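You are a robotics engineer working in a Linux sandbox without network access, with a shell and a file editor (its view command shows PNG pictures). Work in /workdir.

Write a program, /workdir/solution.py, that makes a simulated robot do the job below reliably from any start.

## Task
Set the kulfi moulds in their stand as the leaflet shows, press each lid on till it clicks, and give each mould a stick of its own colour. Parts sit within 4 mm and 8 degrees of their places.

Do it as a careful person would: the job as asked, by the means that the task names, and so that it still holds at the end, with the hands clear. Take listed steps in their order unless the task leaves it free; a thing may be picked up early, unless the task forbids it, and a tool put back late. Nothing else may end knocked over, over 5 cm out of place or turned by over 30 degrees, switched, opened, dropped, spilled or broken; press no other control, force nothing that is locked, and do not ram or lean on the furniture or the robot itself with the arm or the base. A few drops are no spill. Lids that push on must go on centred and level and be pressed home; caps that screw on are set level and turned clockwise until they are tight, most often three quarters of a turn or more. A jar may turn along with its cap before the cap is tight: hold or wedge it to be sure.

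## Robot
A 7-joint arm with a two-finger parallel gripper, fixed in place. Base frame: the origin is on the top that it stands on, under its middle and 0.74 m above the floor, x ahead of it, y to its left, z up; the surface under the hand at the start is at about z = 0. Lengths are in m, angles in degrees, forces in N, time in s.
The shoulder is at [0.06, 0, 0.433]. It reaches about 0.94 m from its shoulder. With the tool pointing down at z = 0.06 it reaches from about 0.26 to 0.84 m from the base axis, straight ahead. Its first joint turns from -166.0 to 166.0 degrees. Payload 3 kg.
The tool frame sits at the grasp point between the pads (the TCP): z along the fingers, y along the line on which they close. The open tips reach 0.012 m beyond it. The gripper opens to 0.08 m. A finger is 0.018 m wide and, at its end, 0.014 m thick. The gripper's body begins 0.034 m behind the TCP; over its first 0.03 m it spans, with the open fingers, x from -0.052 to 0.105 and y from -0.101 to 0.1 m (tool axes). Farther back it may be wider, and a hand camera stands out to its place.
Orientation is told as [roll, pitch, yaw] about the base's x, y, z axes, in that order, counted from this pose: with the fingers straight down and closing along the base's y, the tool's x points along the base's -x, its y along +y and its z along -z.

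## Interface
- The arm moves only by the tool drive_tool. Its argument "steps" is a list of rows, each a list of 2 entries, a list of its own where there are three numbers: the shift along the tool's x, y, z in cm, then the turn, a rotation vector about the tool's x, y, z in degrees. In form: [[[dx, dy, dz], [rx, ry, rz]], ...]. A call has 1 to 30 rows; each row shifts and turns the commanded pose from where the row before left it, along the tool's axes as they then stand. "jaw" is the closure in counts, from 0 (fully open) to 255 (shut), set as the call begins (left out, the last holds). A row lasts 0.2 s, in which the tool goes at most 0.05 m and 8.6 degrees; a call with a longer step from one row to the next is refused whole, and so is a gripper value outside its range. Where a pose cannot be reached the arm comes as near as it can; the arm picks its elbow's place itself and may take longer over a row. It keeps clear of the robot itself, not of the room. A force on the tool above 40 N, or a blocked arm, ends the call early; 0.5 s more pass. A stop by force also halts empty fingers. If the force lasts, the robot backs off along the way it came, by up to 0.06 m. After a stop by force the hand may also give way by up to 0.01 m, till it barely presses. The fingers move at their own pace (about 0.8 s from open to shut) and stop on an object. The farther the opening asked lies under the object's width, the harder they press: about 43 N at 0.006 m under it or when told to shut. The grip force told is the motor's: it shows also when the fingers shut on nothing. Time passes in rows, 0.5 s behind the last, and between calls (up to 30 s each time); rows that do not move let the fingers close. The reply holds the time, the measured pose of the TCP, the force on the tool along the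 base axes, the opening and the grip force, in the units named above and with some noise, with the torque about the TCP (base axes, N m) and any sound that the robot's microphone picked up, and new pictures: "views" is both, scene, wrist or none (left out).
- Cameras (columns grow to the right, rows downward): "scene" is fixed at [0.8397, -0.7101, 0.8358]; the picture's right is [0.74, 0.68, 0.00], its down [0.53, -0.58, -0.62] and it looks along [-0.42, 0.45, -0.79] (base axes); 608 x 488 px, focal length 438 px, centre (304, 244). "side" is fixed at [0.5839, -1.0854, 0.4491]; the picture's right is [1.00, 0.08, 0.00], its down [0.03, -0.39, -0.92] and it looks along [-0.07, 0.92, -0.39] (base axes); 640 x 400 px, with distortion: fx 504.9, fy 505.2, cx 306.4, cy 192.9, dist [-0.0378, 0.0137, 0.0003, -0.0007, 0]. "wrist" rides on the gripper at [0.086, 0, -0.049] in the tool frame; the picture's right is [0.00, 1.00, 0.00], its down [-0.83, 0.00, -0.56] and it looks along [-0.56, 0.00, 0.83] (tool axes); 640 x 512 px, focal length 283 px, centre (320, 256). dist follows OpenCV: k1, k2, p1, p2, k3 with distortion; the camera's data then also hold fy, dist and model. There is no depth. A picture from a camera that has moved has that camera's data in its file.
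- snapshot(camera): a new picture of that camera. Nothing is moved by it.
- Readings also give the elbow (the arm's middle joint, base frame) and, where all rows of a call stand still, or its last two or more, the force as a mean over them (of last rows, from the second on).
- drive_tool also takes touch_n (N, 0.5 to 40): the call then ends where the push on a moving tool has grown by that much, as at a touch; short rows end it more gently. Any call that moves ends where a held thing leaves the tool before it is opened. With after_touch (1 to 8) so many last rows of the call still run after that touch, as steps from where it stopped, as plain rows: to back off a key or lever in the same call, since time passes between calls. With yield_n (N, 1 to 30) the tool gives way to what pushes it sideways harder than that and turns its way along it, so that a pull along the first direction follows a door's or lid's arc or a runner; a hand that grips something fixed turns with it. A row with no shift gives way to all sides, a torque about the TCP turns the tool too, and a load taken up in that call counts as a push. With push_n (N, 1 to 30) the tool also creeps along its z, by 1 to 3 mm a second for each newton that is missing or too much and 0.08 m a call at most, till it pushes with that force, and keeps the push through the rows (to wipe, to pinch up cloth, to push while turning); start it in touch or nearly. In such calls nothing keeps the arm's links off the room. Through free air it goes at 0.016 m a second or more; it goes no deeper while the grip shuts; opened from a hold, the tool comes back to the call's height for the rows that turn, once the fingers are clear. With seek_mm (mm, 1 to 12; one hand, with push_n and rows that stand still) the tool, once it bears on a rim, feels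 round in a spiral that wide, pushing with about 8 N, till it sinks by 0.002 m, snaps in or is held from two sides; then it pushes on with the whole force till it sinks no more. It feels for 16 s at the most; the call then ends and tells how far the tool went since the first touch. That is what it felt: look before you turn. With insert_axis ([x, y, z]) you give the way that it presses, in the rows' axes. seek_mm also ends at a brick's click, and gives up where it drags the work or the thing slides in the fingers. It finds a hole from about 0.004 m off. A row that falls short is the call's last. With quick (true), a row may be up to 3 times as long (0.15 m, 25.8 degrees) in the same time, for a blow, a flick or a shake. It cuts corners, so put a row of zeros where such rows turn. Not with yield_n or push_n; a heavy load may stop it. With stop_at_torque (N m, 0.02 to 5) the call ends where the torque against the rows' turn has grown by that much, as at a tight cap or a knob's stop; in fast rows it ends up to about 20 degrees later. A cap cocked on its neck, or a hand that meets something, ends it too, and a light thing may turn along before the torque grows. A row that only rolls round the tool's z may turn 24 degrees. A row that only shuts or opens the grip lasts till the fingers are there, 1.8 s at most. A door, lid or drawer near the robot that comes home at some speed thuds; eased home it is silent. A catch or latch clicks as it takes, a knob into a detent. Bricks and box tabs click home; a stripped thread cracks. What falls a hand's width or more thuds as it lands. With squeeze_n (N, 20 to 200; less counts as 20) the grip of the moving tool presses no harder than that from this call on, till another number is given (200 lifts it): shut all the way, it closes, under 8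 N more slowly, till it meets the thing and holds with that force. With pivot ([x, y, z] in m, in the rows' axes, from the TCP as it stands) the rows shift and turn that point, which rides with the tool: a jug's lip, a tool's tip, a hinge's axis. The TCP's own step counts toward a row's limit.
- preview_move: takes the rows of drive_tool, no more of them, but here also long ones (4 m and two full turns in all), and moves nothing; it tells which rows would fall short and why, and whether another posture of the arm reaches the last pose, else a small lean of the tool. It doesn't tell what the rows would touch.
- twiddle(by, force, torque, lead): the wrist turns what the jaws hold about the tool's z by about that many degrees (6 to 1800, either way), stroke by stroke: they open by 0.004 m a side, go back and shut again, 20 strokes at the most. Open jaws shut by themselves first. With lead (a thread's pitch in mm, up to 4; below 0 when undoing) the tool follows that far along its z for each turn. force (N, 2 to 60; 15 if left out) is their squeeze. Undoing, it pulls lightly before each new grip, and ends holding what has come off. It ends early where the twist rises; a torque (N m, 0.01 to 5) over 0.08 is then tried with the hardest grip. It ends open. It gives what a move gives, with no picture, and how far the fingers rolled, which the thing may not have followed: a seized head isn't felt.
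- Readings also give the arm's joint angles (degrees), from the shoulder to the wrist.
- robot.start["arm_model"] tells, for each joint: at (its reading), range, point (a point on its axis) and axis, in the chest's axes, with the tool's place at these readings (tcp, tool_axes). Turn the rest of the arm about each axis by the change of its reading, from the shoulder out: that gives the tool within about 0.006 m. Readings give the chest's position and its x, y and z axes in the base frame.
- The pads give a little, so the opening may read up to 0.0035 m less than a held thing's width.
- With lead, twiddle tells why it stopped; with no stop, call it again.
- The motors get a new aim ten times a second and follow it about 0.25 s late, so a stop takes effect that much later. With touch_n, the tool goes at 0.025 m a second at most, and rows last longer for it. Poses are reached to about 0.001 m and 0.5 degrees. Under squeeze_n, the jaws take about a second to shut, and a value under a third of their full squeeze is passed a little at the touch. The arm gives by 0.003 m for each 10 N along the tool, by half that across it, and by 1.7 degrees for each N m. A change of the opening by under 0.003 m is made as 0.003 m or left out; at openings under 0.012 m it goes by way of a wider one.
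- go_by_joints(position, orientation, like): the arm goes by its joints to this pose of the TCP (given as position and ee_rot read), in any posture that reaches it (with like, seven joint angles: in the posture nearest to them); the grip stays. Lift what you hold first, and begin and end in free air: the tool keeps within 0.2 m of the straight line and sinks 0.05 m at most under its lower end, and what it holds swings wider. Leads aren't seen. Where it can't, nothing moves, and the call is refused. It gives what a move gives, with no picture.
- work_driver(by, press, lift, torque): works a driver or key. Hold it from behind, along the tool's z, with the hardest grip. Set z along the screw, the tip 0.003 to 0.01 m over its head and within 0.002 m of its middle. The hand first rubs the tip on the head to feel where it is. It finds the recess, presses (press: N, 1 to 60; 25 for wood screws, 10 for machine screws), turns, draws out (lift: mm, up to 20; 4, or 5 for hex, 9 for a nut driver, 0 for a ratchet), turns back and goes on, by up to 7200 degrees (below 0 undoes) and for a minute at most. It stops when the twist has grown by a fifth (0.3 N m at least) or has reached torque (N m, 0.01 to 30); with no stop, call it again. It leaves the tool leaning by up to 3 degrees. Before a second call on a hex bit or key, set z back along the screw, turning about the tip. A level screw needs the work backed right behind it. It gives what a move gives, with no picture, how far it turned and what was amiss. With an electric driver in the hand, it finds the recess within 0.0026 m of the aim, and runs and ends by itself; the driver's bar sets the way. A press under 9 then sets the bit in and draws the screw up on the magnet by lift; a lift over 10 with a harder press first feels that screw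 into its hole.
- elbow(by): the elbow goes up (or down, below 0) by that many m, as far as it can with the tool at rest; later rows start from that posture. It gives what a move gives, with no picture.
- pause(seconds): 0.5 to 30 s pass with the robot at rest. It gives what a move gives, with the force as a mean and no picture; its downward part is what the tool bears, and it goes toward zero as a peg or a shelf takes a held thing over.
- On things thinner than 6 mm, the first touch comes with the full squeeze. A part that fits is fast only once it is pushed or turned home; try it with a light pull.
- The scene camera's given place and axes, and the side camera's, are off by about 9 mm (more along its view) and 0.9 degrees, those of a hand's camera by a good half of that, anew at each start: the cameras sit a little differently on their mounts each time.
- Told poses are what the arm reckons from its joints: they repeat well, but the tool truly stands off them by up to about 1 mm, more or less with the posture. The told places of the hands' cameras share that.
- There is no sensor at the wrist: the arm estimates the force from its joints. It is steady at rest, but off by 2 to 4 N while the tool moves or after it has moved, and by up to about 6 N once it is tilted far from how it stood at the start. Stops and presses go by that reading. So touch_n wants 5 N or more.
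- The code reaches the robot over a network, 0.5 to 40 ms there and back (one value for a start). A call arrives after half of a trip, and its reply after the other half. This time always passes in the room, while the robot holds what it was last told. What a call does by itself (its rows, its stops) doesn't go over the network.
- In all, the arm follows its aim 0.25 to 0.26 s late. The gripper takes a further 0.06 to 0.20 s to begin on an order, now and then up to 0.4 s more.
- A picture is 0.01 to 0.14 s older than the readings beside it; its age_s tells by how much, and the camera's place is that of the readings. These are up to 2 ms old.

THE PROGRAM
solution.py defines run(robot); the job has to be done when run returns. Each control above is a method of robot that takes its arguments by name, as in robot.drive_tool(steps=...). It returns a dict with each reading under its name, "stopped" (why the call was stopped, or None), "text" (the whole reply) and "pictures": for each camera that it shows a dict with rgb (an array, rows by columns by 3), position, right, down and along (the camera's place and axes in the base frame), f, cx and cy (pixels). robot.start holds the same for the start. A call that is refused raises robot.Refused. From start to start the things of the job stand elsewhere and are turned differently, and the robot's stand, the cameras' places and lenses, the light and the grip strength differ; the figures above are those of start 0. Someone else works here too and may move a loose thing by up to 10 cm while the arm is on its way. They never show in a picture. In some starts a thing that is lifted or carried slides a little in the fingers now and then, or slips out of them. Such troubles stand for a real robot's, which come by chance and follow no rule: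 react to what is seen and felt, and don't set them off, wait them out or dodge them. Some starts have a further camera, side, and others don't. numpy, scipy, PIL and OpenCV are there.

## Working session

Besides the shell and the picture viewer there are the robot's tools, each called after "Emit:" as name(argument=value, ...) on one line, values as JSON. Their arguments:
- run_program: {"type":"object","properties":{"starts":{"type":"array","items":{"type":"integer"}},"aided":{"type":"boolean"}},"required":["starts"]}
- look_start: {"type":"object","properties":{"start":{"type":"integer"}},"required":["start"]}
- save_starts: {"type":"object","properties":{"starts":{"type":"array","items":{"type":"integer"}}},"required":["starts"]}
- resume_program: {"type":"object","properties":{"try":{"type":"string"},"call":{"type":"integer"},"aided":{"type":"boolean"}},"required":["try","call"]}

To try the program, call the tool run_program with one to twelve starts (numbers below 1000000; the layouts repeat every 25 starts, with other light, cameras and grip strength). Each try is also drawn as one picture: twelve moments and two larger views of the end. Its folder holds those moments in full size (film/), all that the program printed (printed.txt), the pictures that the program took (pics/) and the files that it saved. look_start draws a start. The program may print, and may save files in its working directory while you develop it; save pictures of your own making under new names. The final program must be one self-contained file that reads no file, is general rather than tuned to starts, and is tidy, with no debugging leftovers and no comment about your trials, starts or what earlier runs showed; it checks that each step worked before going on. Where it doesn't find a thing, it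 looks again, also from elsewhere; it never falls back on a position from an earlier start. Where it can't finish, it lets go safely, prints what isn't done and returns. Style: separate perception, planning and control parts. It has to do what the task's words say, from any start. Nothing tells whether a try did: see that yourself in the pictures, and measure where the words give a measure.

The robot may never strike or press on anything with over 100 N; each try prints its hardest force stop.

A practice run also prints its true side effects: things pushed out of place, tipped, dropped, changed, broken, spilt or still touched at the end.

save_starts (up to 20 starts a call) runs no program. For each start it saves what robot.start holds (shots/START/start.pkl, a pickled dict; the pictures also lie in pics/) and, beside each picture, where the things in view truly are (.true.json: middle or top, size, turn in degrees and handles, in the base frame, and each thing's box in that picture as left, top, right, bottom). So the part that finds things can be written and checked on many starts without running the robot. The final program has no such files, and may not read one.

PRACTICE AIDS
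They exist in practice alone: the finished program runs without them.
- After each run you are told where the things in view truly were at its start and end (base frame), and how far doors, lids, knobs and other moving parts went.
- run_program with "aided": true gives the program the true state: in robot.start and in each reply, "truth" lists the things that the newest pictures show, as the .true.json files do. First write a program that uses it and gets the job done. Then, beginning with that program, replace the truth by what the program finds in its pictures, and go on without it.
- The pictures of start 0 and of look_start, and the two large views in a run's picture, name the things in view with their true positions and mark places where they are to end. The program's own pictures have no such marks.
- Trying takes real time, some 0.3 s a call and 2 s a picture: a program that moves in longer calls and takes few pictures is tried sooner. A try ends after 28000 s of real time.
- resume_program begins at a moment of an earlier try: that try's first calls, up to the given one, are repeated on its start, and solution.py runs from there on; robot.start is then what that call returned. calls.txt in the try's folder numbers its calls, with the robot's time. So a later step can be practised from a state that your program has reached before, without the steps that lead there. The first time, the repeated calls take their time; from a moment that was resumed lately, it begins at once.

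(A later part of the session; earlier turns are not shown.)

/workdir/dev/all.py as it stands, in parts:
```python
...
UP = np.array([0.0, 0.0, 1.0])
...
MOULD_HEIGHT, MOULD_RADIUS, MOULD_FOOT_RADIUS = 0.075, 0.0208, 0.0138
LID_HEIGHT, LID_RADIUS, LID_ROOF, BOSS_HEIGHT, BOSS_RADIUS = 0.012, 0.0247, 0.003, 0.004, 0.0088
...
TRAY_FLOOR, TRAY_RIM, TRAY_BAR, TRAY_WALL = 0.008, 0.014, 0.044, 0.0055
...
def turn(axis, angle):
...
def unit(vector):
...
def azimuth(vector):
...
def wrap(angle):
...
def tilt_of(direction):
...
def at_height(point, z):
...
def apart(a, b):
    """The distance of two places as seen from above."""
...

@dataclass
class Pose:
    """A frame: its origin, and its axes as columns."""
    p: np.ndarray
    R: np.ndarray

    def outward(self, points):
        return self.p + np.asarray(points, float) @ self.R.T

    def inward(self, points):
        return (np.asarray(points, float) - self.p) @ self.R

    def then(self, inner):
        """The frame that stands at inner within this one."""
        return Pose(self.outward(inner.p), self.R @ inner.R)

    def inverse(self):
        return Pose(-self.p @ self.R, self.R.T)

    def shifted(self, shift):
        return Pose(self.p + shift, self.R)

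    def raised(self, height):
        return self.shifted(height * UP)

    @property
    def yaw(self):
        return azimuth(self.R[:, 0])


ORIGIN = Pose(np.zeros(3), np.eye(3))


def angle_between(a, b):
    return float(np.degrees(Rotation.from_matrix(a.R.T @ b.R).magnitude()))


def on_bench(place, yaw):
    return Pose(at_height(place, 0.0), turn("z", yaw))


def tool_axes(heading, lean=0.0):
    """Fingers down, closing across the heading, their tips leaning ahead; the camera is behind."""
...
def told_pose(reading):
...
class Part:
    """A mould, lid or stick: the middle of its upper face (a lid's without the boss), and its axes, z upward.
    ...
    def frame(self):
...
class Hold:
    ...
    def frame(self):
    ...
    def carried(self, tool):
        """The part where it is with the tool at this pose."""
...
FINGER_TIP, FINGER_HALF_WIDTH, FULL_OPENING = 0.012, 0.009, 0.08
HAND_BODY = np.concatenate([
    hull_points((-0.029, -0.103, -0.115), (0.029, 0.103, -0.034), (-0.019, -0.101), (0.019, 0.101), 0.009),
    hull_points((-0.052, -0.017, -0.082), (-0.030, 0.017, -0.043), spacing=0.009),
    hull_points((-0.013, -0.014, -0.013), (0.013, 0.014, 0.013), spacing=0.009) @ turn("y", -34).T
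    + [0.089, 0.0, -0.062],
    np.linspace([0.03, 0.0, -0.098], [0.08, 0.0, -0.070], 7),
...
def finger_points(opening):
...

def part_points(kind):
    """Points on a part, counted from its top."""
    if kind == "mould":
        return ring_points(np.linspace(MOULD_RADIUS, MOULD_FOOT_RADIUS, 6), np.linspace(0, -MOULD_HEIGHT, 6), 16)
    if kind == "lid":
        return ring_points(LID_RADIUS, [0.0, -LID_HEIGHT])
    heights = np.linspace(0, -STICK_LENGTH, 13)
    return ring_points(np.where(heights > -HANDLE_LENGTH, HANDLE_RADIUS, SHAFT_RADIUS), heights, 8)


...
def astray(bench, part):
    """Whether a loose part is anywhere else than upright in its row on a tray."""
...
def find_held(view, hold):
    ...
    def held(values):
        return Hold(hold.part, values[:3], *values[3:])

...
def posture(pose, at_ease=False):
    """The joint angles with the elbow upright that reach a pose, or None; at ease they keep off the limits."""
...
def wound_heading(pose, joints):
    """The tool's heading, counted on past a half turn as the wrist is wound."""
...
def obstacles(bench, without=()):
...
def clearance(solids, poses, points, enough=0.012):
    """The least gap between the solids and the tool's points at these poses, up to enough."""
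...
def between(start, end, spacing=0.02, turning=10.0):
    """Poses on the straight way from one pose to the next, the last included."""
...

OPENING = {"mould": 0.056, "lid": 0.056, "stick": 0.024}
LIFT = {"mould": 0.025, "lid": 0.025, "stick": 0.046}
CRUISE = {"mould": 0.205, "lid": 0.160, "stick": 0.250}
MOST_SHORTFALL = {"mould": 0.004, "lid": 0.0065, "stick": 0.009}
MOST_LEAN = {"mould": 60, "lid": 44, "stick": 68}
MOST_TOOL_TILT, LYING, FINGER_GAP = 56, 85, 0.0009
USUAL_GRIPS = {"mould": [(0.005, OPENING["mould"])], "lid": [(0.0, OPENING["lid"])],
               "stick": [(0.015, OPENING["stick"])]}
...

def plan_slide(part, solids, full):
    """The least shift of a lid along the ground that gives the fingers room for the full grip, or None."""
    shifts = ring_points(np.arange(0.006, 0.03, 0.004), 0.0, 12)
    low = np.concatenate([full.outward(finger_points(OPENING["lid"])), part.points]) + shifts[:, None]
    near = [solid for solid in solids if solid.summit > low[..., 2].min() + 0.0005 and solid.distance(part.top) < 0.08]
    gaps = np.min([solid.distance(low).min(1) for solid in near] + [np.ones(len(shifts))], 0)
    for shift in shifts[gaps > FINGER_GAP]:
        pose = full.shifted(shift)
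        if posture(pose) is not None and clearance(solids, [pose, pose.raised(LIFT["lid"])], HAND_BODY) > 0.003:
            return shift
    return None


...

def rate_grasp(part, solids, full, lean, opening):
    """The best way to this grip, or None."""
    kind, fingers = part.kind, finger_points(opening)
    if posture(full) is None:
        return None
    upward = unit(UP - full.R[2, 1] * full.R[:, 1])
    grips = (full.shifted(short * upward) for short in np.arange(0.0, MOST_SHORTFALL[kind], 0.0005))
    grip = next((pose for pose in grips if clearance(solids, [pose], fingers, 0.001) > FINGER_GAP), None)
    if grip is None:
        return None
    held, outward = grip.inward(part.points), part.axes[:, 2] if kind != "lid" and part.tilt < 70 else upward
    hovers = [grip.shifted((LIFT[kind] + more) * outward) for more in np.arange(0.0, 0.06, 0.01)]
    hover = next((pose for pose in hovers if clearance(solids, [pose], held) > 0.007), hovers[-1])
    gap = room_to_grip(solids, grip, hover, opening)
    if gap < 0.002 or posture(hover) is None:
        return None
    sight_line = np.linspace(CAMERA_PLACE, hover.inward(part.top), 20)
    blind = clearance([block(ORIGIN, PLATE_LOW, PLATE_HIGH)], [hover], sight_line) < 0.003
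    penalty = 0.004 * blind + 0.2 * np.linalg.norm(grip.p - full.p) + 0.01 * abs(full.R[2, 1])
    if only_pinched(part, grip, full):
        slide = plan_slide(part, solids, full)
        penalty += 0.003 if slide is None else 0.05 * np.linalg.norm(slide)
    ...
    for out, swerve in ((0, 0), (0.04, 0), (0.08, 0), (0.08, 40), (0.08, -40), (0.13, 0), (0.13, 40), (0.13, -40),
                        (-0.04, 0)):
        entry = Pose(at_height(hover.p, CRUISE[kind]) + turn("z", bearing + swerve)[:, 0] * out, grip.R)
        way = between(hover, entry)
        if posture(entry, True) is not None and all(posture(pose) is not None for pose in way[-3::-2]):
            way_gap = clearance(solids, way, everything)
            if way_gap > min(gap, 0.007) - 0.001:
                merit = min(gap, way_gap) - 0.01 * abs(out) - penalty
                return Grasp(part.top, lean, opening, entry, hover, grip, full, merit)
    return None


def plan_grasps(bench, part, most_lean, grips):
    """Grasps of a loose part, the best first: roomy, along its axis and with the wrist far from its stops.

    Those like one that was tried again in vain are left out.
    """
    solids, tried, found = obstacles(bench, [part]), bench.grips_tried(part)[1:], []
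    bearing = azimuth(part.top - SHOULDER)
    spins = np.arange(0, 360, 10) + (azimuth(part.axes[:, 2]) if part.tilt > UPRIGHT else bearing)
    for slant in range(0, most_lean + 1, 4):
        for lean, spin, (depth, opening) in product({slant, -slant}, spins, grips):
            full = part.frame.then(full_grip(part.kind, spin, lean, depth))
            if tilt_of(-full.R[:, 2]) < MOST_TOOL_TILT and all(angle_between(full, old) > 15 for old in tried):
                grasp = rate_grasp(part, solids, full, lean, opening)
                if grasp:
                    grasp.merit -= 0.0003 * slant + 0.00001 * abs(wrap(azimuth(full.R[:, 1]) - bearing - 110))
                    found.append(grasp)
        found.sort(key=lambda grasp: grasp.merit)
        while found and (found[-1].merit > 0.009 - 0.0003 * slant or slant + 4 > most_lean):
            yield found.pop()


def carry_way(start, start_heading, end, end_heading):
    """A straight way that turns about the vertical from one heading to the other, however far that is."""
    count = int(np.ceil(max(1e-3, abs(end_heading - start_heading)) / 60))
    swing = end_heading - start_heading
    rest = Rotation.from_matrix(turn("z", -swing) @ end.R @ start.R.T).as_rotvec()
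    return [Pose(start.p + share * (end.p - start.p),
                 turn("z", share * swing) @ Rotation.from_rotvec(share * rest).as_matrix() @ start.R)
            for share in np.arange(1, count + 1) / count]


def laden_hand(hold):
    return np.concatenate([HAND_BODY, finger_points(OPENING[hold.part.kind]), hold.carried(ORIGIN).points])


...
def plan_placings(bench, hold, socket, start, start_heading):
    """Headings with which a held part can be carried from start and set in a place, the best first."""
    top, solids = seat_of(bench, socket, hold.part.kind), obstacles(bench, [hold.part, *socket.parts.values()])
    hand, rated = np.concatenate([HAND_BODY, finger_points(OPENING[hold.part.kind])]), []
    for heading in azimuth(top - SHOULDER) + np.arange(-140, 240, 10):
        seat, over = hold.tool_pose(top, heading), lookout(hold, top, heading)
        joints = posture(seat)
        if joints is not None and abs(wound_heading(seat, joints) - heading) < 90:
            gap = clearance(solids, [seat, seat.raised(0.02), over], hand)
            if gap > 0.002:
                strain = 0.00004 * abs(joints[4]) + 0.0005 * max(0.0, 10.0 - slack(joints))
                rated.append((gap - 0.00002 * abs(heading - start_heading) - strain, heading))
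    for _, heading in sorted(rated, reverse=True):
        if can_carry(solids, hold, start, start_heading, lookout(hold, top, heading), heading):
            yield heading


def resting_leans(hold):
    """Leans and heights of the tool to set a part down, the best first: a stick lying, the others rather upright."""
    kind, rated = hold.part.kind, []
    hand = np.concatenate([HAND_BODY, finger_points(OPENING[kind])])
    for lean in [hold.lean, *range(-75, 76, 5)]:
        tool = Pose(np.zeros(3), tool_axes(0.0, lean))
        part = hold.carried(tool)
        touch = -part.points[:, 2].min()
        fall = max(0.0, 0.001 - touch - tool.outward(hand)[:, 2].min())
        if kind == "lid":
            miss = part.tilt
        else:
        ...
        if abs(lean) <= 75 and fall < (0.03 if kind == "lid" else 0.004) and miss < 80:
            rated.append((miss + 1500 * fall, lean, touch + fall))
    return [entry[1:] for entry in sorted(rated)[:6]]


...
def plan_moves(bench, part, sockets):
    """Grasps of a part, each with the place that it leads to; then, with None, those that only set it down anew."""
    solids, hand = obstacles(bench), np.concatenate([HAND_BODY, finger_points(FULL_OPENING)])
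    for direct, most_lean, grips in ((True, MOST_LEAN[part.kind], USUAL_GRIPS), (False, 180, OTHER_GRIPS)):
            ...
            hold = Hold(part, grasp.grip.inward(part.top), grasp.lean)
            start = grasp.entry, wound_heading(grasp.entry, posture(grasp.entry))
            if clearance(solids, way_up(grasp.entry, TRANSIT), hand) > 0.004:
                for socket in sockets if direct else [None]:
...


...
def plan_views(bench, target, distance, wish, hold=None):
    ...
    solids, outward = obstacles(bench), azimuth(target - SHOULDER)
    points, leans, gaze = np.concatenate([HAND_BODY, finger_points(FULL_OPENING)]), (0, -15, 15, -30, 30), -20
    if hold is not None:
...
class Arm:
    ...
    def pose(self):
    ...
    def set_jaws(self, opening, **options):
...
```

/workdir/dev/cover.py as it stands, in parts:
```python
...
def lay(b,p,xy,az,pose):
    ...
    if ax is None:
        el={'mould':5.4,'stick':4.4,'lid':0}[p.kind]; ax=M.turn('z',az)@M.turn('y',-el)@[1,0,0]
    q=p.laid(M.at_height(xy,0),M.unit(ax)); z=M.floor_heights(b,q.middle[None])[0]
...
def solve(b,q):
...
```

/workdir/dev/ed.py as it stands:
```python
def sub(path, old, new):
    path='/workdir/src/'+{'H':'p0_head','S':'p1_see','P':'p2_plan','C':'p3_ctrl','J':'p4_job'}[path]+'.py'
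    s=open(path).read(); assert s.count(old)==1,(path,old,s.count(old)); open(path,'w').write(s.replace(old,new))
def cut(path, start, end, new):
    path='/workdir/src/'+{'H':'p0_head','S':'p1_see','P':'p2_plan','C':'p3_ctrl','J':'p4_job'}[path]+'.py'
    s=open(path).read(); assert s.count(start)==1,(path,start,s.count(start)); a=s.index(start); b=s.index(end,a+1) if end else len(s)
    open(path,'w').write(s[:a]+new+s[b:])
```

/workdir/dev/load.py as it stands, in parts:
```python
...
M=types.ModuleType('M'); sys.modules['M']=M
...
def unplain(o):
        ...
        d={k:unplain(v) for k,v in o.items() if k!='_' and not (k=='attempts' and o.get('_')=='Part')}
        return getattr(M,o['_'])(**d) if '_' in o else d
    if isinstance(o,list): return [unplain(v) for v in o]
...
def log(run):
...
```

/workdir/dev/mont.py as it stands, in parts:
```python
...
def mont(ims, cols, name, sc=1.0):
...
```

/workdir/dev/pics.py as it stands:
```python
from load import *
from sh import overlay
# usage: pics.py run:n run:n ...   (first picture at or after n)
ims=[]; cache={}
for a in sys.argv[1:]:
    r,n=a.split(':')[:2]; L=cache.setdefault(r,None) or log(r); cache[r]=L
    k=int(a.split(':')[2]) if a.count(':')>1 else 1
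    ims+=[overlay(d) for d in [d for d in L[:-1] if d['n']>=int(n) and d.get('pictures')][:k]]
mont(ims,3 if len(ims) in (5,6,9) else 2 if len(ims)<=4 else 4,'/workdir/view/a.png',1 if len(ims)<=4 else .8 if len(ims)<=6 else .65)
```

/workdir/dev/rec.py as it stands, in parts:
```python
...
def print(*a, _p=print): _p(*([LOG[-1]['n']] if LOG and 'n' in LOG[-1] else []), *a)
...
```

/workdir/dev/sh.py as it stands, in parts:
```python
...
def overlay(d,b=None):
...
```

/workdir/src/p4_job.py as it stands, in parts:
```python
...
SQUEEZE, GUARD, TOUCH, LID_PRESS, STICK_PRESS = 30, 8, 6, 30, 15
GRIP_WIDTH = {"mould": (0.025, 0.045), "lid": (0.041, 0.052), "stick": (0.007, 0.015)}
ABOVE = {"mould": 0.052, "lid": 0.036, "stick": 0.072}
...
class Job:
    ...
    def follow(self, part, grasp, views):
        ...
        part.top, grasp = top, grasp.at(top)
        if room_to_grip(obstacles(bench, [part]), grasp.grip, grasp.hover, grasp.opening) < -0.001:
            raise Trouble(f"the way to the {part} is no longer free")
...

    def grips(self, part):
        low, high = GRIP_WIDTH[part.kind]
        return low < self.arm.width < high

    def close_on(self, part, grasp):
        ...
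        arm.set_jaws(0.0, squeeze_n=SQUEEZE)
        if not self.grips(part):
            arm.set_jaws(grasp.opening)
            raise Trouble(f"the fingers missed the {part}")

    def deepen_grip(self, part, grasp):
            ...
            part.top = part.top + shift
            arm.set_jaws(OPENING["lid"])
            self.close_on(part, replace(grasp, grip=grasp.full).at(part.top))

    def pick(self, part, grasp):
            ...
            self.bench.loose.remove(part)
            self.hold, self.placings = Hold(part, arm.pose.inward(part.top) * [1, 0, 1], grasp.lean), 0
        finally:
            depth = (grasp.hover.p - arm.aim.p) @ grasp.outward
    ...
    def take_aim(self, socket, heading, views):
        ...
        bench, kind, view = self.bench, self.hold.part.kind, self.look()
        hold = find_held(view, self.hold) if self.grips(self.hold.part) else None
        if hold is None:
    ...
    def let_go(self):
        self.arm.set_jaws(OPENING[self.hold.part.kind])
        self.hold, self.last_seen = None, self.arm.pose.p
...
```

```bash
cd /workdir/dev; cat > ends.py <<'E'
from load import *
from sh import overlay
ims=[]
for r in sys.argv[1:]:
    L=log(r); b=L[-1]['state'][0]
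    for p in b.loose:
        if p.tilt>3.5:
            print(r,p,p.middle,p.axes[:,2],'tilt %.0f'%p.tilt,'stand',b.stand.inward(p.middle)[:2],[ (t.inward(p.middle)[:2],round(M.wrap(M.azimuth(p.axes[:,2])-t.yaw))) for t in b.trays if M.apart(t.p,p.middle)<.22])
            ds=[d for d in L[:-1] if d.get('pictures') and 'examine' in d['where'] and np.linalg.norm(np.array(d['pictures']['wrist']['position'])-p.middle)<.23]
            ims.append(overlay(ds[-3],b))
mont(ims,3,'/workdir/view/a.png',.8)
E
python ends.py 020_start401 020_start408 020_start410 020_start412 020_start416 018_start201
```

```text
020_start401 pink stick [0.6199 0.2827 0.0072] [-0.6933  0.7206 -0.0065] tilt 90 stand [-0.116   0.0436] [(array([0.1359, 0.0203]), -87)]
020_start408 yellow mould [0.969  0.0988 0.0181] [0.9372 0.336  0.094 ] tilt 85 stand [ 0.4411 -0.0795] [(array([ 0.149 , -0.1103]), 9)]
020_start410 pink mould [ 0.3063 -0.2681  0.0303] [ 0.9499 -0.2206  0.2213] tilt 77 stand [0.2104 0.0971] [(array([-0.053,  0.026]), 175)]
020_start412 pink mould [0.2205 0.1855 0.0266] [-0.269  -0.9589  0.0899] tilt 85 stand [-0.3009  0.0344] [(array([-0.0378, -0.0051]), -100)]
020_start416 green mould [0.3979 0.1471 0.0184] [-0.068  -0.9925  0.102 ] tilt 84 stand [-0.1239  0.013 ] [(array([ 0.1477, -0.0095]), -85)]
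018_start201 green mould [0.6463 0.3392 0.035 ] [0.5225 0.8489 0.0797] tilt 85 stand [-0.1735  0.0217] [(array([ 0.0801, -0.007 ]), -163)]
```

View /workdir/view/a.png

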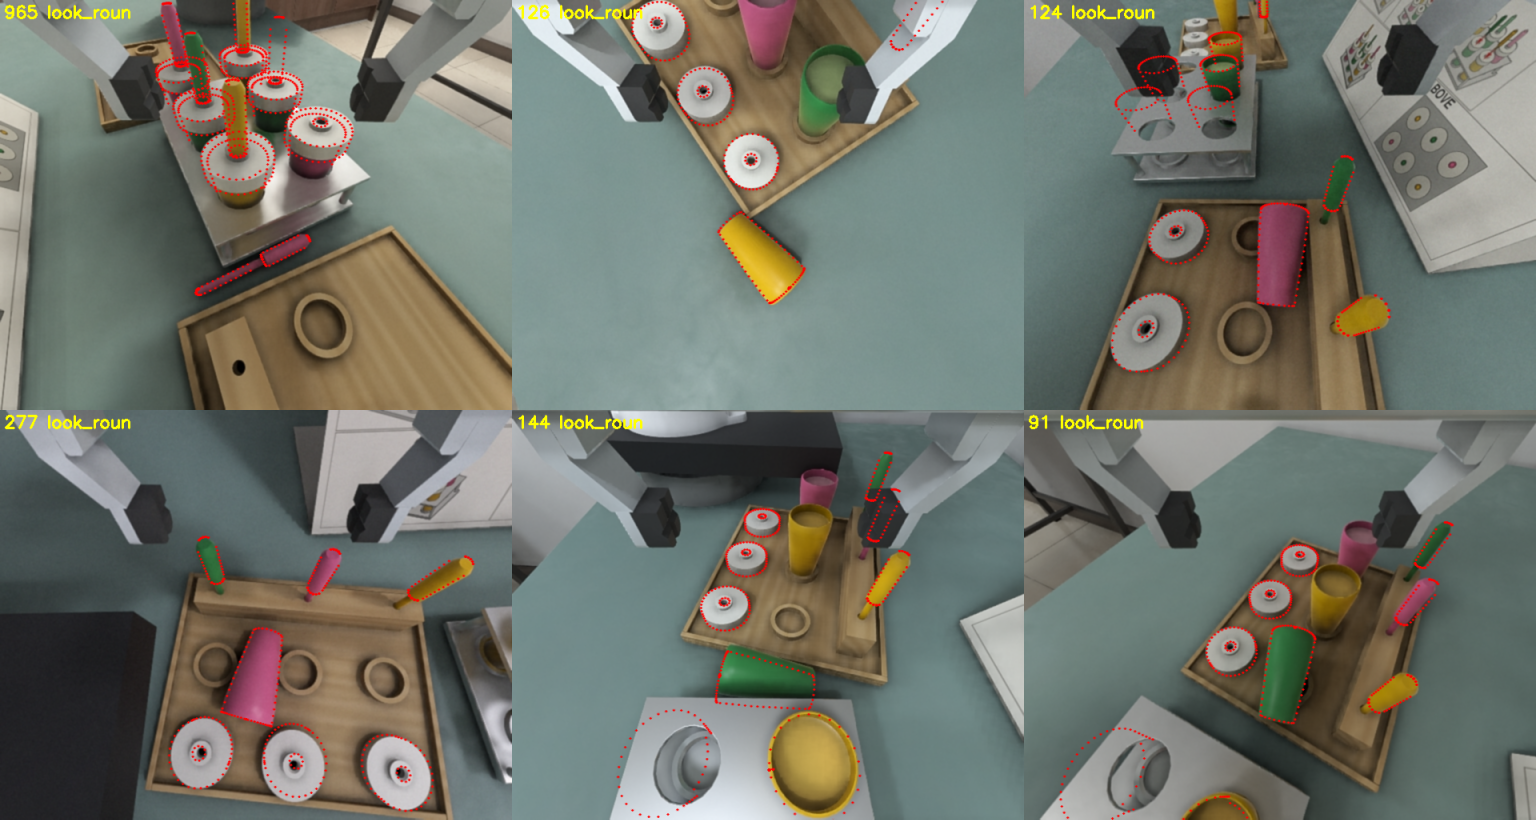

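```bash
cd /workdir/dev; cat > e6.py <<'E'
from ed import *
cut('H','@dataclass\nclass Hold:','    @property\n    def frame(self):\n        return Pose(self.top, tool_axes','''@dataclass
class Pinch:
    """How the fingers take a part: how far from its top, its thickness there, and their opening.

    They close across its axis or from end to end, and may stop short of their full depth by so much.
    """
    depth: float
    thickness: float
    opening: float
    shortfall: float
    endwise: bool = False


@dataclass
class Hold:
    """A part in the fingers: its top in the tool's frame, and the lean and roll of the tool against it."""
    part: Part
    pinch: Pinch
    top: np.ndarray
    lean: float
    roll: float = 0.0

''')
sub('S','return Hold(hold.part, values[:3], *values[3:])','return Hold(hold.part, hold.pinch, values[:3], *values[3:])')
cut('P','OPENING = {"mould": 0.056','LIFT = ','')
cut('P','MOST_SHORTFALL =','MOST_LEAN =','')
cut('P','USUAL_GRIPS = ','@dataclass\nclass Grasp','''USUAL_PINCH = {"mould": Pinch(0.005, 0.041, 0.056, 0.008), "lid": Pinch(0.0, 0.049, 0.056, 0.0065),
               "stick": Pinch(0.015, 0.012, 0.024, 0.0135)}
OTHER_PINCHES = {"mould": [Pinch(depth, width, width + 0.008, 0.012)
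                           for depth, width in ((0.005, 0.041), (0.026, 0.038), (0.046, 0.034), (0.064, 0.030))]
                 + [Pinch(MOULD_HEIGHT / 2, MOULD_HEIGHT, FULL_OPENING, 0.006, endwise=True)],
                 "lid": [USUAL_PINCH["lid"]],
                 "stick": [Pinch(depth, 0.012, 0.019, 0.0135) for depth in (0.005, 0.021, 0.037)]}


''')
cut('P','@dataclass\nclass Grasp','def plan_slide','''@dataclass
class Grasp:
    """A way to take a part: down from entry by hover to grip, and back the same way.

    Where something is under the fingers, grip falls short of the full grip.
    """
    hold: Hold
    entry: Pose
    hover: Pose
    grip: Pose
    full: Pose
    merit: float = 0.0

    @property
    def outward(self):
        return unit(self.hover.p - self.grip.p)

    def at(self, top):
        """The same for a part whose top is here."""
        shift = top - self.grip.outward(self.hold.top)
        return Grasp(self.hold, *(pose.shifted(shift) for pose in (self.entry, self.hover, self.grip, self.full)))


def full_grip(kind, pinch, spin, lean):
    """The tool's pose in the frame of the part that it holds."""
    axes = tool_axes(spin, lean)
    if pinch.endwise:
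        return Pose(-pinch.depth * UP - axes @ [0.0, 0.0, FINGER_TIP + 0.002], axes @ turn("z", 90))
    if kind != "lid":
        return Pose(-pinch.depth * UP - axes @ [0.0, 0.0, 0.0035], axes)
    # A lid is low: the pads' foremost corner goes across its middle, almost to its far face.
    side = np.sign(axes[2, 2])
    corner = np.array([FINGER_HALF_WIDTH * np.sign(side * axes[2, 0]), 0.0, FINGER_TIP])
    middle = corner * [0.85 * min(1.0, 3 * abs(axes[2, 0])), 0.0, 1 - axes[2, 0] ** 2 / 2]
    level = -LID_HEIGHT / 2 + side * (LID_HEIGHT / 2 - 0.0015)
    return Pose(at_height(-axes @ middle, level - (axes @ corner)[2]), axes)


def held_at(part, pinch, tool):
    """The hold that fingers at this pose have on a part."""
    x, y, z = tool.R.T @ part.axes[:, 2]
    lean = 0.0 if pinch.endwise else float(np.degrees(np.arctan2(-x, -z)))
    return Hold(part, pinch, tool.inward(part.top), lean, -float(np.degrees(np.arctan2(y, np.hypot(x, z)))))


def room_to_grip(solids, grip, hover, pinch):
    """The least gap round the open hand; the fingers, whose places are better known, are allowed nearer."""
    tall = [solid for solid in solids if solid.summit > TRAY_RIM + 1e-4]
    return min(clearance(solids, [grip, hover], HAND_BODY),
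               clearance(tall, between(hover, grip, 0.015), finger_points(pinch.opening)) + 0.004)


''')
sub('P','finger_points(OPENING["lid"])','finger_points(USUAL_PINCH["lid"].opening)')
sub('P','def rate_grasp(part, solids, full, lean, opening):','def rate_grasp(part, solids, full, pinch):')
sub('P','kind, fingers = part.kind, finger_points(opening)','kind, fingers = part.kind, finger_points(pinch.opening)')
sub('P','np.arange(0.0, MOST_SHORTFALL[kind], 0.0005)','np.arange(0.0, pinch.shortfall, 0.0005)')
sub('P','gap = room_to_grip(solids, grip, hover, opening)','gap = room_to_grip(solids, grip, hover, pinch)')
sub('P','Grasp(part.top, lean, opening, entry, hover, grip, full, merit)','Grasp(held_at(part, pinch, grip), entry, hover, grip, full, merit)')
sub('P','def plan_grasps(bench, part, most_lean, grips):','def plan_grasps(bench, part, slants, pinches):')
cut('P','    for slant in range(0, most_lean + 1, 4):','def carry_way','''    for slant in slants:
        fitting = [pinch for pinch in pinches if slant == 90 or not pinch.endwise]
        for lean, spin, pinch in product({slant, -slant}, spins, fitting):
            full = part.frame.then(full_grip(part.kind, pinch, spin, lean))
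            if tilt_of(-full.R[:, 2]) < MOST_TOOL_TILT and all(angle_between(full, old) > 15 for old in tried):
                grasp = rate_grasp(part, solids, full, pinch)
                if grasp:
                    grasp.merit -= 0.0003 * slant + 0.00001 * abs(wrap(azimuth(full.R[:, 1]) - bearing - 110))
                    found.append(grasp)
        found.sort(key=lambda grasp: grasp.merit)
        while found and (found[-1].merit > 0.009 - 0.0003 * slant or slant == slants[-1]):
            yield found.pop()


''')
sub('P','''def laden_hand(hold):
    return np.concatenate([HAND_BODY, finger_points(OPENING[hold.part.kind]), hold.carried(ORIGIN).points])''','''def laden_hand(hold):
    return np.concatenate([hand_points(hold.pinch.opening), hold.carried(ORIGIN).points])''')
sub('H','''def part_points(kind):''','''def hand_points(opening):
    return np.concatenate([HAND_BODY, finger_points(opening)])


def part_points(kind):''')
sub('P','hand, rated = np.concatenate([HAND_BODY, finger_points(OPENING[hold.part.kind])]), []','hand, rated = hand_points(hold.pinch.opening), []')
sub('P','''    kind, rated = hold.part.kind, []
    hand = np.concatenate([HAND_BODY, finger_points(OPENING[kind])])
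''','''    kind, hand, rated = hold.part.kind, hand_points(hold.pinch.opening), []
''')
sub('P','rated.append((miss + 1500 * fall, lean, touch + fall))','rated.append((miss + 1500 * fall + 0.1 * abs(lean), lean, touch + fall))')
cut('P','    solids, hand = obstacles(bench), np.concatenate([HAND_BODY, finger_points(FULL_OPENING)])','            if clearance(solids, way_up','''    solids, hand = obstacles(bench), hand_points(FULL_OPENING)
    for direct, slants, pinches in ((True, range(0, MOST_LEAN[part.kind] + 1, 4), [USUAL_PINCH[part.kind]]),
                                    (False, range(0, 181, 6), OTHER_PINCHES[part.kind])):
        for grasp in islice(plan_grasps(bench, part, slants, pinches), 40):
            hold, start = grasp.hold, (grasp.entry, wound_heading(grasp.entry, posture(grasp.entry)))
''')
sub('P','np.concatenate([HAND_BODY, finger_points(FULL_OPENING)]), (0, -15','hand_points(FULL_OPENING), (0, -15')
cut('J','GRIP_WIDTH = ','ABOVE = ','')
sub('J','grasp.hover, grasp.opening)','grasp.hover, grasp.hold.pinch)')
sub('J','''    def grips(self, part):
        low, high = GRIP_WIDTH[part.kind]
        return low < self.arm.width < high
''','''    def grips(self, hold):
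        return 0.6 * hold.pinch.thickness < self.arm.width < hold.pinch.thickness + 0.0035
''')
sub('J','''        if not self.grips(part):
            arm.set_jaws(grasp.opening)''','''        if not self.grips(grasp.hold):
            arm.set_jaws(grasp.hold.pinch.opening)''')
sub('J','''            arm.set_jaws(OPENING["lid"])
            self.close_on(part, replace(grasp, grip=grasp.full).at(part.top))''','''            arm.set_jaws(grasp.hold.pinch.opening)
            self.close_on(part, replace(grasp, grip=grasp.full.shifted(shift), hover=grasp.hover.shifted(shift)))''')
sub('J','''        arm.set_jaws(grasp.opening)
        views''','''        arm.set_jaws(grasp.hold.pinch.opening)
        views''')
sub('J','''            self.hold, self.placings = Hold(part, arm.pose.inward(part.top) * [1, 0, 1], grasp.lean), 0
''','''            top = arm.pose.inward(part.top) * [1, 0, 1] + grasp.hold.top * [0, 1, 0]
            self.hold, self.placings = replace(grasp.hold, top=top), 0
''')
sub('J','self.arm.set_jaws(OPENING[self.hold.part.kind])','self.arm.set_jaws(self.hold.pinch.opening)')
s=open('/workdir/src/p4_job.py').read().replace('self.grips(self.hold.part)','self.grips(self.hold)'); open('/workdir/src/p4_job.py','w').write(s)
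E
python e6.py; grep -n "OPENING\[" ../src/*.py
sed -i "s/'stick':4.4/'stick':0/; s/g.lean/g.hold.lean/g; s/h=M.Hold(q,g.grip.inward(q.top),g.hold.lean,getattr(g,'roll',0.))/h=g.hold/; s/trace.append('down%d>%.0f'%(g.hold.lean,q.tilt))/trace.append('down%d%s>%.0f'%(h.lean,'E'*h.pinch.endwise,q.tilt))/" cover.py; sed -i 's/g\.lean/round(g.hold.lean)/g' plantest.py dirs.py
python - <<'E'
s=open('load.py').read()
s=s.replace("        return getattr(M,o['_'])(**d)","        if o.get('_')=='Hold' and 'pinch' not in d: d['pinch']=M.USUAL_PINCH[d['part'].kind]\n        return getattr(M,o['_'])(**d)")
open('load.py','w').write(s)
E
cat > cases.py <<'E'
from cover import *
for r in sys.argv[1:] or '020_start401 020_start408 020_start410 020_start412 020_start416 018_start201'.split():
    b=log(r)[-1]['state'][0]; b.attempts=[]
    for p in [p for p in b.loose if p.tilt>3.5]:
        b.loose.remove(p); t=time.time(); print(r,p,solve(b,p),'%.0fs'%(time.time()-t),flush=True)
E
python - <<'E'
from load import *
for lean in (-50,0,30,120):
    p=M.Part('mould','pink',np.array([.5,0,.1]),M.turn('xyz',[20,50,10])); pin=M.USUAL_PINCH['mould']
    t=p.frame.then(M.full_grip('mould',pin,33,lean)); h=M.held_at(p,pin,t); print(lean,h.lean,h.roll,h.carried(t).axes[:,2]-p.axes[:,2])
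pin=M.OTHER_PINCHES['mould'][-1]
for lean in (90,-90):
    t=p.frame.then(M.full_grip('mould',pin,33,lean)); h=M.held_at(p,pin,t); print(h.top,h.lean,h.roll,h.carried(t).axes[:,2]-p.axes[:,2])
E
python cases.py
```

```text
-50 -50.0 4.233673367858959e-16 [-0.  0. -0.]
0 -7.757812994242912e-16 4.233673367858958e-16 [ 0. -0.  0.]
30 29.999999999999996 4.233673367858958e-16 [ 0. -0.  0.]
120 119.99999999999999 4.233673367858958e-16 [0. 0. 0.]
[-0.      0.0375  0.014 ] 0.0 -89.99999999999999 [0. 0. 0.]
[ 0.     -0.0375  0.014 ] 0.0 89.99999999999999 [ 0. -0. -0.]
020_start401 pink stick ['NONE'] 15s
020_start408 yellow mould ['NONE'] 1s
020_start410 pink mould ['down0E>85', 'direct35'] 14s
020_start412 pink mould ['down-96>85', 'direct36'] 12s
020_start416 green mould ['down0E>85', 'direct36'] 9s
018_start201 green mould ['down53>85', 'direct36'] 4s
```

```bash
cd /workdir/dev; (python cover.py mould lie 60 > /tmp/c1.txt 2>&1; python cover.py mould flip 20 >> /tmp/c1.txt 2>&1) &  (python cover.py stick lie 40 > /tmp/c2.txt 2>&1; python cover.py lid flip 20 >> /tmp/c2.txt 2>&1); wait; cat /tmp/c1.txt /tmp/c2.txt
```

```text
1 ['NONE'] r0.35 dir175 tray [-0.053  0.015] -39 stand [0.2  0.06] 12s
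2 ['NONE'] r0.90 dir121 tray [-0.149 -0.017] -73 stand [-0.4   0.03] 1s
3 ['NONE'] r0.24 dir-147 tray [-0.19   0.051] -61 stand [-0.44  0.09] 11s
8 ['NONE'] r0.22 dir-11 tray [-0.153  0.014] 68 stand [-0.41  0.03] 14s
17 ['NONE'] r0.16 dir91 tray [-0.054 -0.153] -107 stand [ 0.23 -0.11] 12s
18 ['NONE'] r1.00 dir34 tray [-0.215  0.049] -162 stand [-0.48  0.05] 1s
31 ['NONE'] r0.79 dir80 tray [-0.035 -0.008] -115 stand [-0.28  0.05] 8s
32 ['NONE'] r0.92 dir59 tray [0.143 0.05 ] 85 stand [ 0.43 -0.01] 1s
34 ['NONE'] r0.34 dir37 tray [ 0.047 -0.008] 72 stand [-0.2   0.01] 15s
39 ['NONE'] r0.93 dir-93 tray [ 0.168 -0.019] -77 stand [0.44 0.04] 1s
44 ['NONE'] r0.22 dir-180 tray [-0.161  0.033] -97 stand [-0.43 -0.02] 11s
50 ['NONE'] r0.14 dir-142 tray [-0.153 -0.009] -95 stand [-0.41  0.04] 15s
mould lie {(1, 'dire'): 13, (1, 'NONE'): 12, (2, 'dire'): 35} time mean 6.2 max 15.1
2 ['NONE'] r0.83 dir25 tray [-0.028  0.123] -180 stand [-0.26  0.15] 4s
3 ['NONE'] r0.24 dir-43 tray [-0.039 -0.029] 0 stand [-0.29 -0.  ] 13s
4 ['NONE'] r0.36 dir-17 tray [ 0.143 -0.082] -4 stand [-0.13 -0.07] 13s
5 ['NONE'] r0.23 dir-7 tray [ 0.014 -0.047] 127 stand [ 0.29 -0.06] 11s
7 ['NONE'] r0.91 dir36 tray [0.131 0.048] 62 stand [ 0.42 -0.01] 2s
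10 ['NONE'] r0.38 dir29 tray [-0.121 -0.067] -172 stand [0.14 0.01] 18s
18 ['NONE'] r0.78 dir-35 tray [-0.017 -0.051] 132 stand [-0.27 -0.03] 10s
19 ['NONE'] r0.39 dir-32 tray [0.137 0.021] 0 stand [-0.14  0.02] 19s
mould flip {(2, 'dire'): 12, (1, 'NONE'): 8} time mean 7.4 max 19.2
2 ['NONE'] r0.86 dir-69 tray [-0.029  0.179] 82 stand [-0.26  0.21] 1s
3 ['NONE'] r0.77 dir-22 tray [-0.032  0.107] -3 stand [0.26 0.09] 6s
4 ['NONE'] r0.61 dir-61 tray [-0.26   0.057] -13 stand [0.08 0.1 ] 15s
5 ['NONE'] r0.83 dir68 tray [-0.043  0.153] -135 stand [-0.28  0.15] 1s
6 ['NONE'] r0.51 dir49 tray [-0.23   0.034] -158 stand [0.04 0.1 ] 14s
7 ['NONE'] r0.93 dir142 tray [0.131 0.109] 171 stand [0.44 0.05] 1s
9 ['NONE'] r0.63 dir-58 tray [-0.176  0.089] -31 stand [0.09 0.11] 15s
12 ['NONE'] r0.30 dir-44 tray [0.011 0.026] 8 stand [-0.25  0.06] 14s
16 ['NONE'] r0.75 dir53 tray [-0.054  0.169] 84 stand [0.22 0.19] 6s
17 ['NONE'] r0.28 dir-177 tray [0.137 0.075] -94 stand [0.38 0.15] 11s
21 ['NONE'] r0.38 dir-63 tray [0.007 0.11 ] -8 stand [-0.24  0.16] 15s
22 ['NONE'] r0.68 dir-22 tray [-0.079  0.042] -13 stand [ 0.17 -0.01] 10s
24 ['NONE'] r0.19 dir-138 tray [-0.036 -0.075] -98 stand [-0.3  -0.08] 11s
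25 ['NONE'] r0.64 dir66 tray [-0.143  0.013] 85 stand [0.13 0.05] 14s
26 ['NONE'] r0.91 dir-76 tray [-0.147  0.07 ] 91 stand [-0.4   0.11] 1s
29 ['NONE'] r0.98 dir-23 tray [0.178 0.108] 8 stand [ 0.49 -0.05] 1s
30 ['NONE'] r0.51 dir45 tray [-0.202  0.129] -177 stand [0.06 0.09] 14s
31 ['NONE'] r0.71 dir-6 tray [0.094 0.118] 147 stand [-0.15  0.17] 8s
32 ['NONE'] r0.89 dir162 tray [0.074 0.123] -166 stand [0.4  0.09] 1s
33 ['NONE'] r0.87 dir-85 tray [0.08  0.155] -72 stand [0.33 0.19] 1s
36 ['NONE'] r0.50 dir36 tray [-0.178  0.144] 167 stand [0.08 0.09] 15s
39 ['NONE'] r0.95 dir-97 tray [0.169 0.042] -77 stand [0.45 0.1 ] 1s
stick lie {(2, 'dire'): 14, (1, 'NONE'): 22, (1, 'dire'): 4} time mean 7.2 max 15.2
0 ['down132>90', 'down89>0', 'direct0'] r0.23 dir22 tray [-0.032 -0.046] 38 stand [-0.28  0.01] 3s
1 ['down126>90', 'down-72>0', 'direct0'] r0.71 dir-34 tray [ 0.041 -0.049] 139 stand [-0.21 -0.02] 2s
2 ['down-144>90', 'down-78>0', 'direct0'] r0.33 dir36 tray [-0.058 -0.045] -171 stand [ 0.19 -0.07] 5s
3 ['down126>90', 'down84>0', 'direct0'] r0.75 dir-10 tray [-0.018 -0.061] -4 stand [ 0.27 -0.08] 2s
4 ['down132>90', 'down84>0', 'direct0'] r0.60 dir-7 tray [-0.123 -0.142] 18 stand [ 0.11 -0.14] 2s
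5 ['down132>90', 'down-72>0', 'direct0'] r0.23 dir-38 tray [-0.049 -0.151] 127 stand [ 0.24 -0.17] 2s
6 ['down132>90', 'down-72>0', 'direct0'] r0.61 dir-42 tray [ 0.121 -0.157] 133 stand [-0.13 -0.1 ] 2s
7 ['down131>90', 'down89>0', 'direct0'] r0.21 dir9 tray [-0.051 -0.035] 47 stand [-0.31  0.08] 2s
8 ['down132>90', 'down84>0', 'direct0'] r0.79 dir-3 tray [ 0.016 -0.144] -11 stand [ 0.33 -0.12] 2s
9 ['NONE'] r0.58 dir-29 tray [-0.235  0.081] -1 stand [0.03 0.1 ] 5s
10 ['down126>90', 'down-89>0', 'direct0'] r0.76 dir12 tray [-0.022 -0.066] 177 stand [-0.28 -0.06] 2s
11 ['down132>90', 'down-72>0', 'direct0'] r0.62 dir-39 tray [ 0.114 -0.126] 132 stand [-0.15 -0.09] 2s
12 ['down126>90', 'down84>0', 'direct0'] r0.78 dir-9 tray [ 0.051 -0.062] 5 stand [ 0.31 -0.07] 2s
13 ['down126>90', 'down78>0', 'direct0'] r0.30 dir29 tray [ 0.073 -0.055] 45 stand [-0.19 -0.09] 2s
14 ['down132>90', 'down84>0', 'direct0'] r0.56 dir2 tray [-0.16  -0.228] 8 stand [ 0.1  -0.15] 2s
15 ['NONE'] r0.43 dir41 tray [-0.145  0.036] -171 stand [0.14 0.06] 5s
16 ['down-144>90', 'down84>0', 'direct0'] r0.69 dir-11 tray [-0.039 -0.04 ] 4 stand [ 0.21 -0.02] 3s
17 ['down126>90', 'down-96>0', 'direct0'] r0.16 dir4 tray [ 0.011 -0.065] 127 stand [ 0.28 -0.01] 3s
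18 ['NONE'] r0.37 dir-30 tray [-0.148 -0.096] 137 stand [ 0.14 -0.06] 5s
19 ['down131>90', 'down78>0', 'direct0'] r0.24 dir-36 tray [ 0.001 -0.045] 0 stand [-0.26 -0.07] 2s
lid flip {(3, 'dire'): 17, (1, 'NONE'): 3} time mean 2.6 max 5.3
```

```bash
cd /workdir/dev; cat > drops.py <<'E'
from load import *
import glob
for r in sorted(sum((glob.glob('/workdir/runs/%s*'%a) for a in sys.argv[1:]),[])):
    run=os.path.basename(r); L=log(run); out=[]; prev=None
    for i,d in enumerate(L[:-1]):
        b,h,_=d['state']; w=d['where']
        if d.get('stopped') and ('left the tool' in d['stopped'] or 'INJ' in d['stopped']): out.append('\n   %d %s %s z%.2f:'%(d['n'],'DROP' if 'INJ' in d['stopped'] else 'SLIP',h and h.part.kind,d['position'][2]))
        if h and prev is None:
            if h.part.tilt>3.5 or M.astray(b,h.part): out.append('[%d %s t%.0f lean%.0f%s]'%(d['n'],h.part.kind[0],h.part.tilt,h.lean,'E'*h.pinch.endwise))
        if 'set_down' in w and d['args'].get('jaw') is not None: out.append('down(t%.0f)'%h.carried(M.told_pose(d)).tilt)
        if d.get('stopped') and 'as was asked' not in d['stopped'] and 'left the' not in d['stopped'] and 'INJ' not in d['stopped']: out.append('!%d %s'%(d['n'],d['stopped'][:50]))
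        prev=h
    print(run,*out)
E
python drops.py 020 018
```

```text
018_start201 
   69 DROP mould z0.20:
018_start209 
   138 DROP mould z0.20: [180 m t69 lean-60] 
   204 SLIP mould z0.20: [274 l t0 lean0] [304 l t0 lean0] 
   330 DROP lid z0.16: 
   398 DROP lid z0.16: [440 l t9 lean-4] [470 l t0 lean28] 
   471 DROP lid z0.16: [513 l t9 lean32] 
   539 DROP lid z0.16: [586 l t0 lean4] 
   611 DROP stick z0.15: [653 s t4 lean0] 
   677 DROP stick z0.15: 
   767 SLIP stick z0.15: 
   809 DROP stick z0.15: [851 s t4 lean0] 
   875 DROP stick z0.15: [917 s t4 lean4] 
   941 DROP stick z0.15: [983 s t4 lean28]
020_start401 
   115 DROP mould z0.20: [158 m t85 lean60] down(t85) [189 m t85 lean36] [263 l t0 lean0] [293 l t0 lean0] !327 stopped in row 4: it sank and bears again, or is h [374 l t0 lean24] 
   377 DROP lid z0.16: [641 l t113 lean92] down(t52) [672 l t0 lean0] [702 l t0 lean-12] 
   776 DROP stick z0.25: [817 s t90 lean48] 
   845 DROP stick z0.25: [886 s t90 lean-84] down(t84) [917 s t90 lean48] 
   944 DROP stick z0.25:
020_start403 
   92 DROP mould z0.20: [134 m t0 lean0] 
   158 DROP mould z0.20: [200 m t79 lean56] 
   201 SLIP mould z0.21: [243 m t84 lean36] 
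   269 DROP mould z0.20: [322 m t80 lean56] down(t1) [369 m t0 lean0] [420 l t0 lean0] [450 l t0 lean0] 
   451 DROP lid z0.16: [519 l t0 lean0] 
   545 DROP lid z0.16: 
   613 DROP lid z0.16: [654 l t0 lean0] 
   680 DROP lid z0.16: 
   796 DROP stick z0.15: 
   889 DROP stick z0.25: [930 s t83 lean68] down(t83) [961 s t90 lean48] 
   986 DROP stick z0.15: 
   1052 DROP stick z0.15:
020_start408 
   44 SLIP mould z0.20: 
   149 DROP mould z0.20: [191 m t86 lean-88] 
   195 SLIP mould z0.16: down(t83) [253 m t84 lean36] 
   277 DROP mould z0.20: [319 m t85 lean-64] down(t1) [463 m t7 lean0] 
   466 DROP mould z0.20: [556 m t12 lean0] 
   582 DROP mould z0.20: [636 m t84 lean36]
020_start410 
   90 DROP mould z0.20:
020_start412 
   44 SLIP mould z0.20: [86 m t90 lean72] 
   87 DROP mould z0.21: [129 m t88 lean68] down(t83) [161 m t84 lean36] 
   255 SLIP mould z0.20:
020_start416 
   46 DROP mould z0.20: [88 m t84 lean40] 
   114 DROP mould z0.20: 
   182 DROP mould z0.20: [224 m t71 lean-56] 
   272 DROP mould z0.21: [350 m t85 lean-60]
```

```bash
cd /workdir/dev; python tr.py 020_start408 186 200 | cut -c1-250; python tr.py 020_start408 212 224 | cut -c1-200; python pics.py 020_start403:325:1 020_start403:333:1 020_start408:640:1 020_start408:186:1 020_start408:216:2
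```

```text
186 pick 6 {'touch_n': 8} [0.3209, 0.162, 0.0802] [20.1, 1.7, 13.2] F[0.5, 2.0, -0.9] w0.0459 
187 pick/look 1 {'views': 'wrist'} [0.321, 0.1619, 0.0804] [20.1, 1.7, 13.2] F[0.2, 1.9, -0.8] w0.0459 ['mean force: [0.26, 1.92, -0.86]']
188 pick 1 {'touch_n': 8} [0.3212, 0.1628, 0.0802] [20.1, 1.7, 13.2] F[0.6, 1.1, -1.0] w0.0459 
189 pick/close_on/descend 13 {'touch_n': 6} [0.3183, 0.1774, 0.038] [20.1, 1.7, 13.2] F[-0.3, 0.5, -1.2] w0.0459 
190 pick/close_on/set_jaws 1 {'jaw': 255, 'squeeze_n': 30} [0.3178, 0.1775, 0.038] [20.2, 1.7, 13.2] F[1.4, 1.3, -2.3] w0.0391 ['mean force: [0.74, 1.07, -1.72]']
191 pick 4  [0.3204, 0.162, 0.0797] [20.1, 1.8, 13.3] F[0.5, 2.6, -4.6] w0.0391  H[25.6 -0.   2.7]/-88.0
192 pick 5  [0.4009, 0.1571, 0.2055] [20.2, 1.8, 13.2] F[-0.5, 1.6, -5.4] w0.0391  H[25.6 -0.   2.7]/-88.0
193 <module>/set_down/can_drive 3    F w  H[25.6 -0.   2.7]/-88.0
194 set_down 12  [0.566, -0.0095, 0.2056] [-0.2, 5.3, 100.0] F[-0.2, -0.8, -2.8] w0.0391  H[25.6 -0.   2.7]/-88.0
195 <module>/set_down 5 {'touch_n': 8} [0.5661, -0.009, 0.1596] [-0.1, 5.2, 100.5] F[0.0, -1.4, -0.7] w0.0 ['stopped in row 2: the held thing left the tool; the commanded pose is now the measured one'] H[25.6 -0.   2.7]/-88.0
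196 set_down/let_go/set_jaws 1 {'jaw': 77} [0.5663, -0.0091, 0.1596] [-0.1, 5.2, 100.5] F[-0.8, -1.6, -0.6] w0.0564 ['mean force: [-0.67, -1.6, -0.74]'] H[25.6 -0.   2.7]/-88.0
197 set_down/let_go 3  [0.5662, -0.0091, 0.2097] [-0.1, 5.2, 100.5] F[0.1, -0.1, -4.2] w0.0564 
198 examine/look_round/fly_to/rise 4  [0.5662, -0.0095, 0.3203] [-0.1, 5.2, 100.5] F[1.3, -1.2, -2.4] w0.0564 
199 clear_doubts/examine/look_round/fly_to 0  [0.5775, 0.0141, 0.3195] [-0.1, 0.0, 40.2] F[1.9, -0.1, -3.4] w0.0564 
200 examine/look_round/fly_to 1  [0.5772, 0.0141, 0.2938] [-0.1, 0.0, 40.4] F[0.7, 0.1, -1.3] w0.0564 
212 <module>/choose_move/can_drive 9    F w 
213 choose_move 4  [0.5792, -0.0697, 0.2042] [0.1, 54.6, 96.5] F[1.2, 0.0, -3.4] w0.0564 
214 <module>/pick/set_jaws 1 {'jaw': 134} [0.5792, -0.0696, 0.2055] [0.1, 54.5, 96.5] F[0.7, -1.2, -4.8] w0.0384 ['mean force: [0.99, -1.0, -4.32]']
215 pick/look 1 {'views': 'wrist'} [0.5792, -0.0696, 0.2055] [0.1, 54.5, 96.5] F[0.8, -1.3, -4.7] w0.0384 ['mean force: [0.87, -1.31, -4.73]']
216 pick 5 {'touch_n': 8} [0.5805, -0.0722, 0.0926] [0.1, 54.5, 96.5] F[2.0, -0.3, -3.2] w0.0384 
217 pick/look 1 {'views': 'wrist'} [0.5804, -0.0723, 0.0928] [0.1, 54.5, 96.5] F[2.0, -0.5, -3.1] w0.0384 ['mean force: [1.98, -0.48, -3.07]']
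218 pick 1 {'touch_n': 8} [0.5805, -0.0723, 0.0928] [0.1, 54.5, 96.5] F[2.0, -0.5, -3.0] w0.0384 
219 pick/close_on/descend 9 {'touch_n': 6} [0.5806, -0.0721, 0.0679] [0.0, 54.5, 96.5] F[2.2, -1.1, -2.7] w0.0384 
220 pick/close_on/set_jaws 1 {'jaw': 255, 'squeeze_n': 30} [0.5806, -0.0721, 0.0679] [0.0, 54.5, 96.5] F[2.1, -1.0, -3.1] w0.0 ['mean force: [2.27, -0.99, -2.98]']
221 pick/close_on/set_jaws 1 {'jaw': 134} [0.5807, -0.0721, 0.0678] [0.0, 54.5, 96.5] F[2.1, -1.1, -3.1] w0.0381 ['mean force: [2.3, -0.98, -3.0]']
222 pick 3  [0.5802, -0.0723, 0.0927] [0.1, 54.5, 96.5] F[0.4, -1.8, -3.8] w0.0381 
223 pick 4  [0.5798, -0.0725, 0.2059] [0.0, 54.4, 96.5] F[2.5, -0.8, -5.0] w0.0381 
224 <module>/reorient/rise 2  [0.5801, -0.0724, 0.2507] [0.1, 54.5, 96.6] F[0.6, -1.1, -7.1] w0.0381 
```

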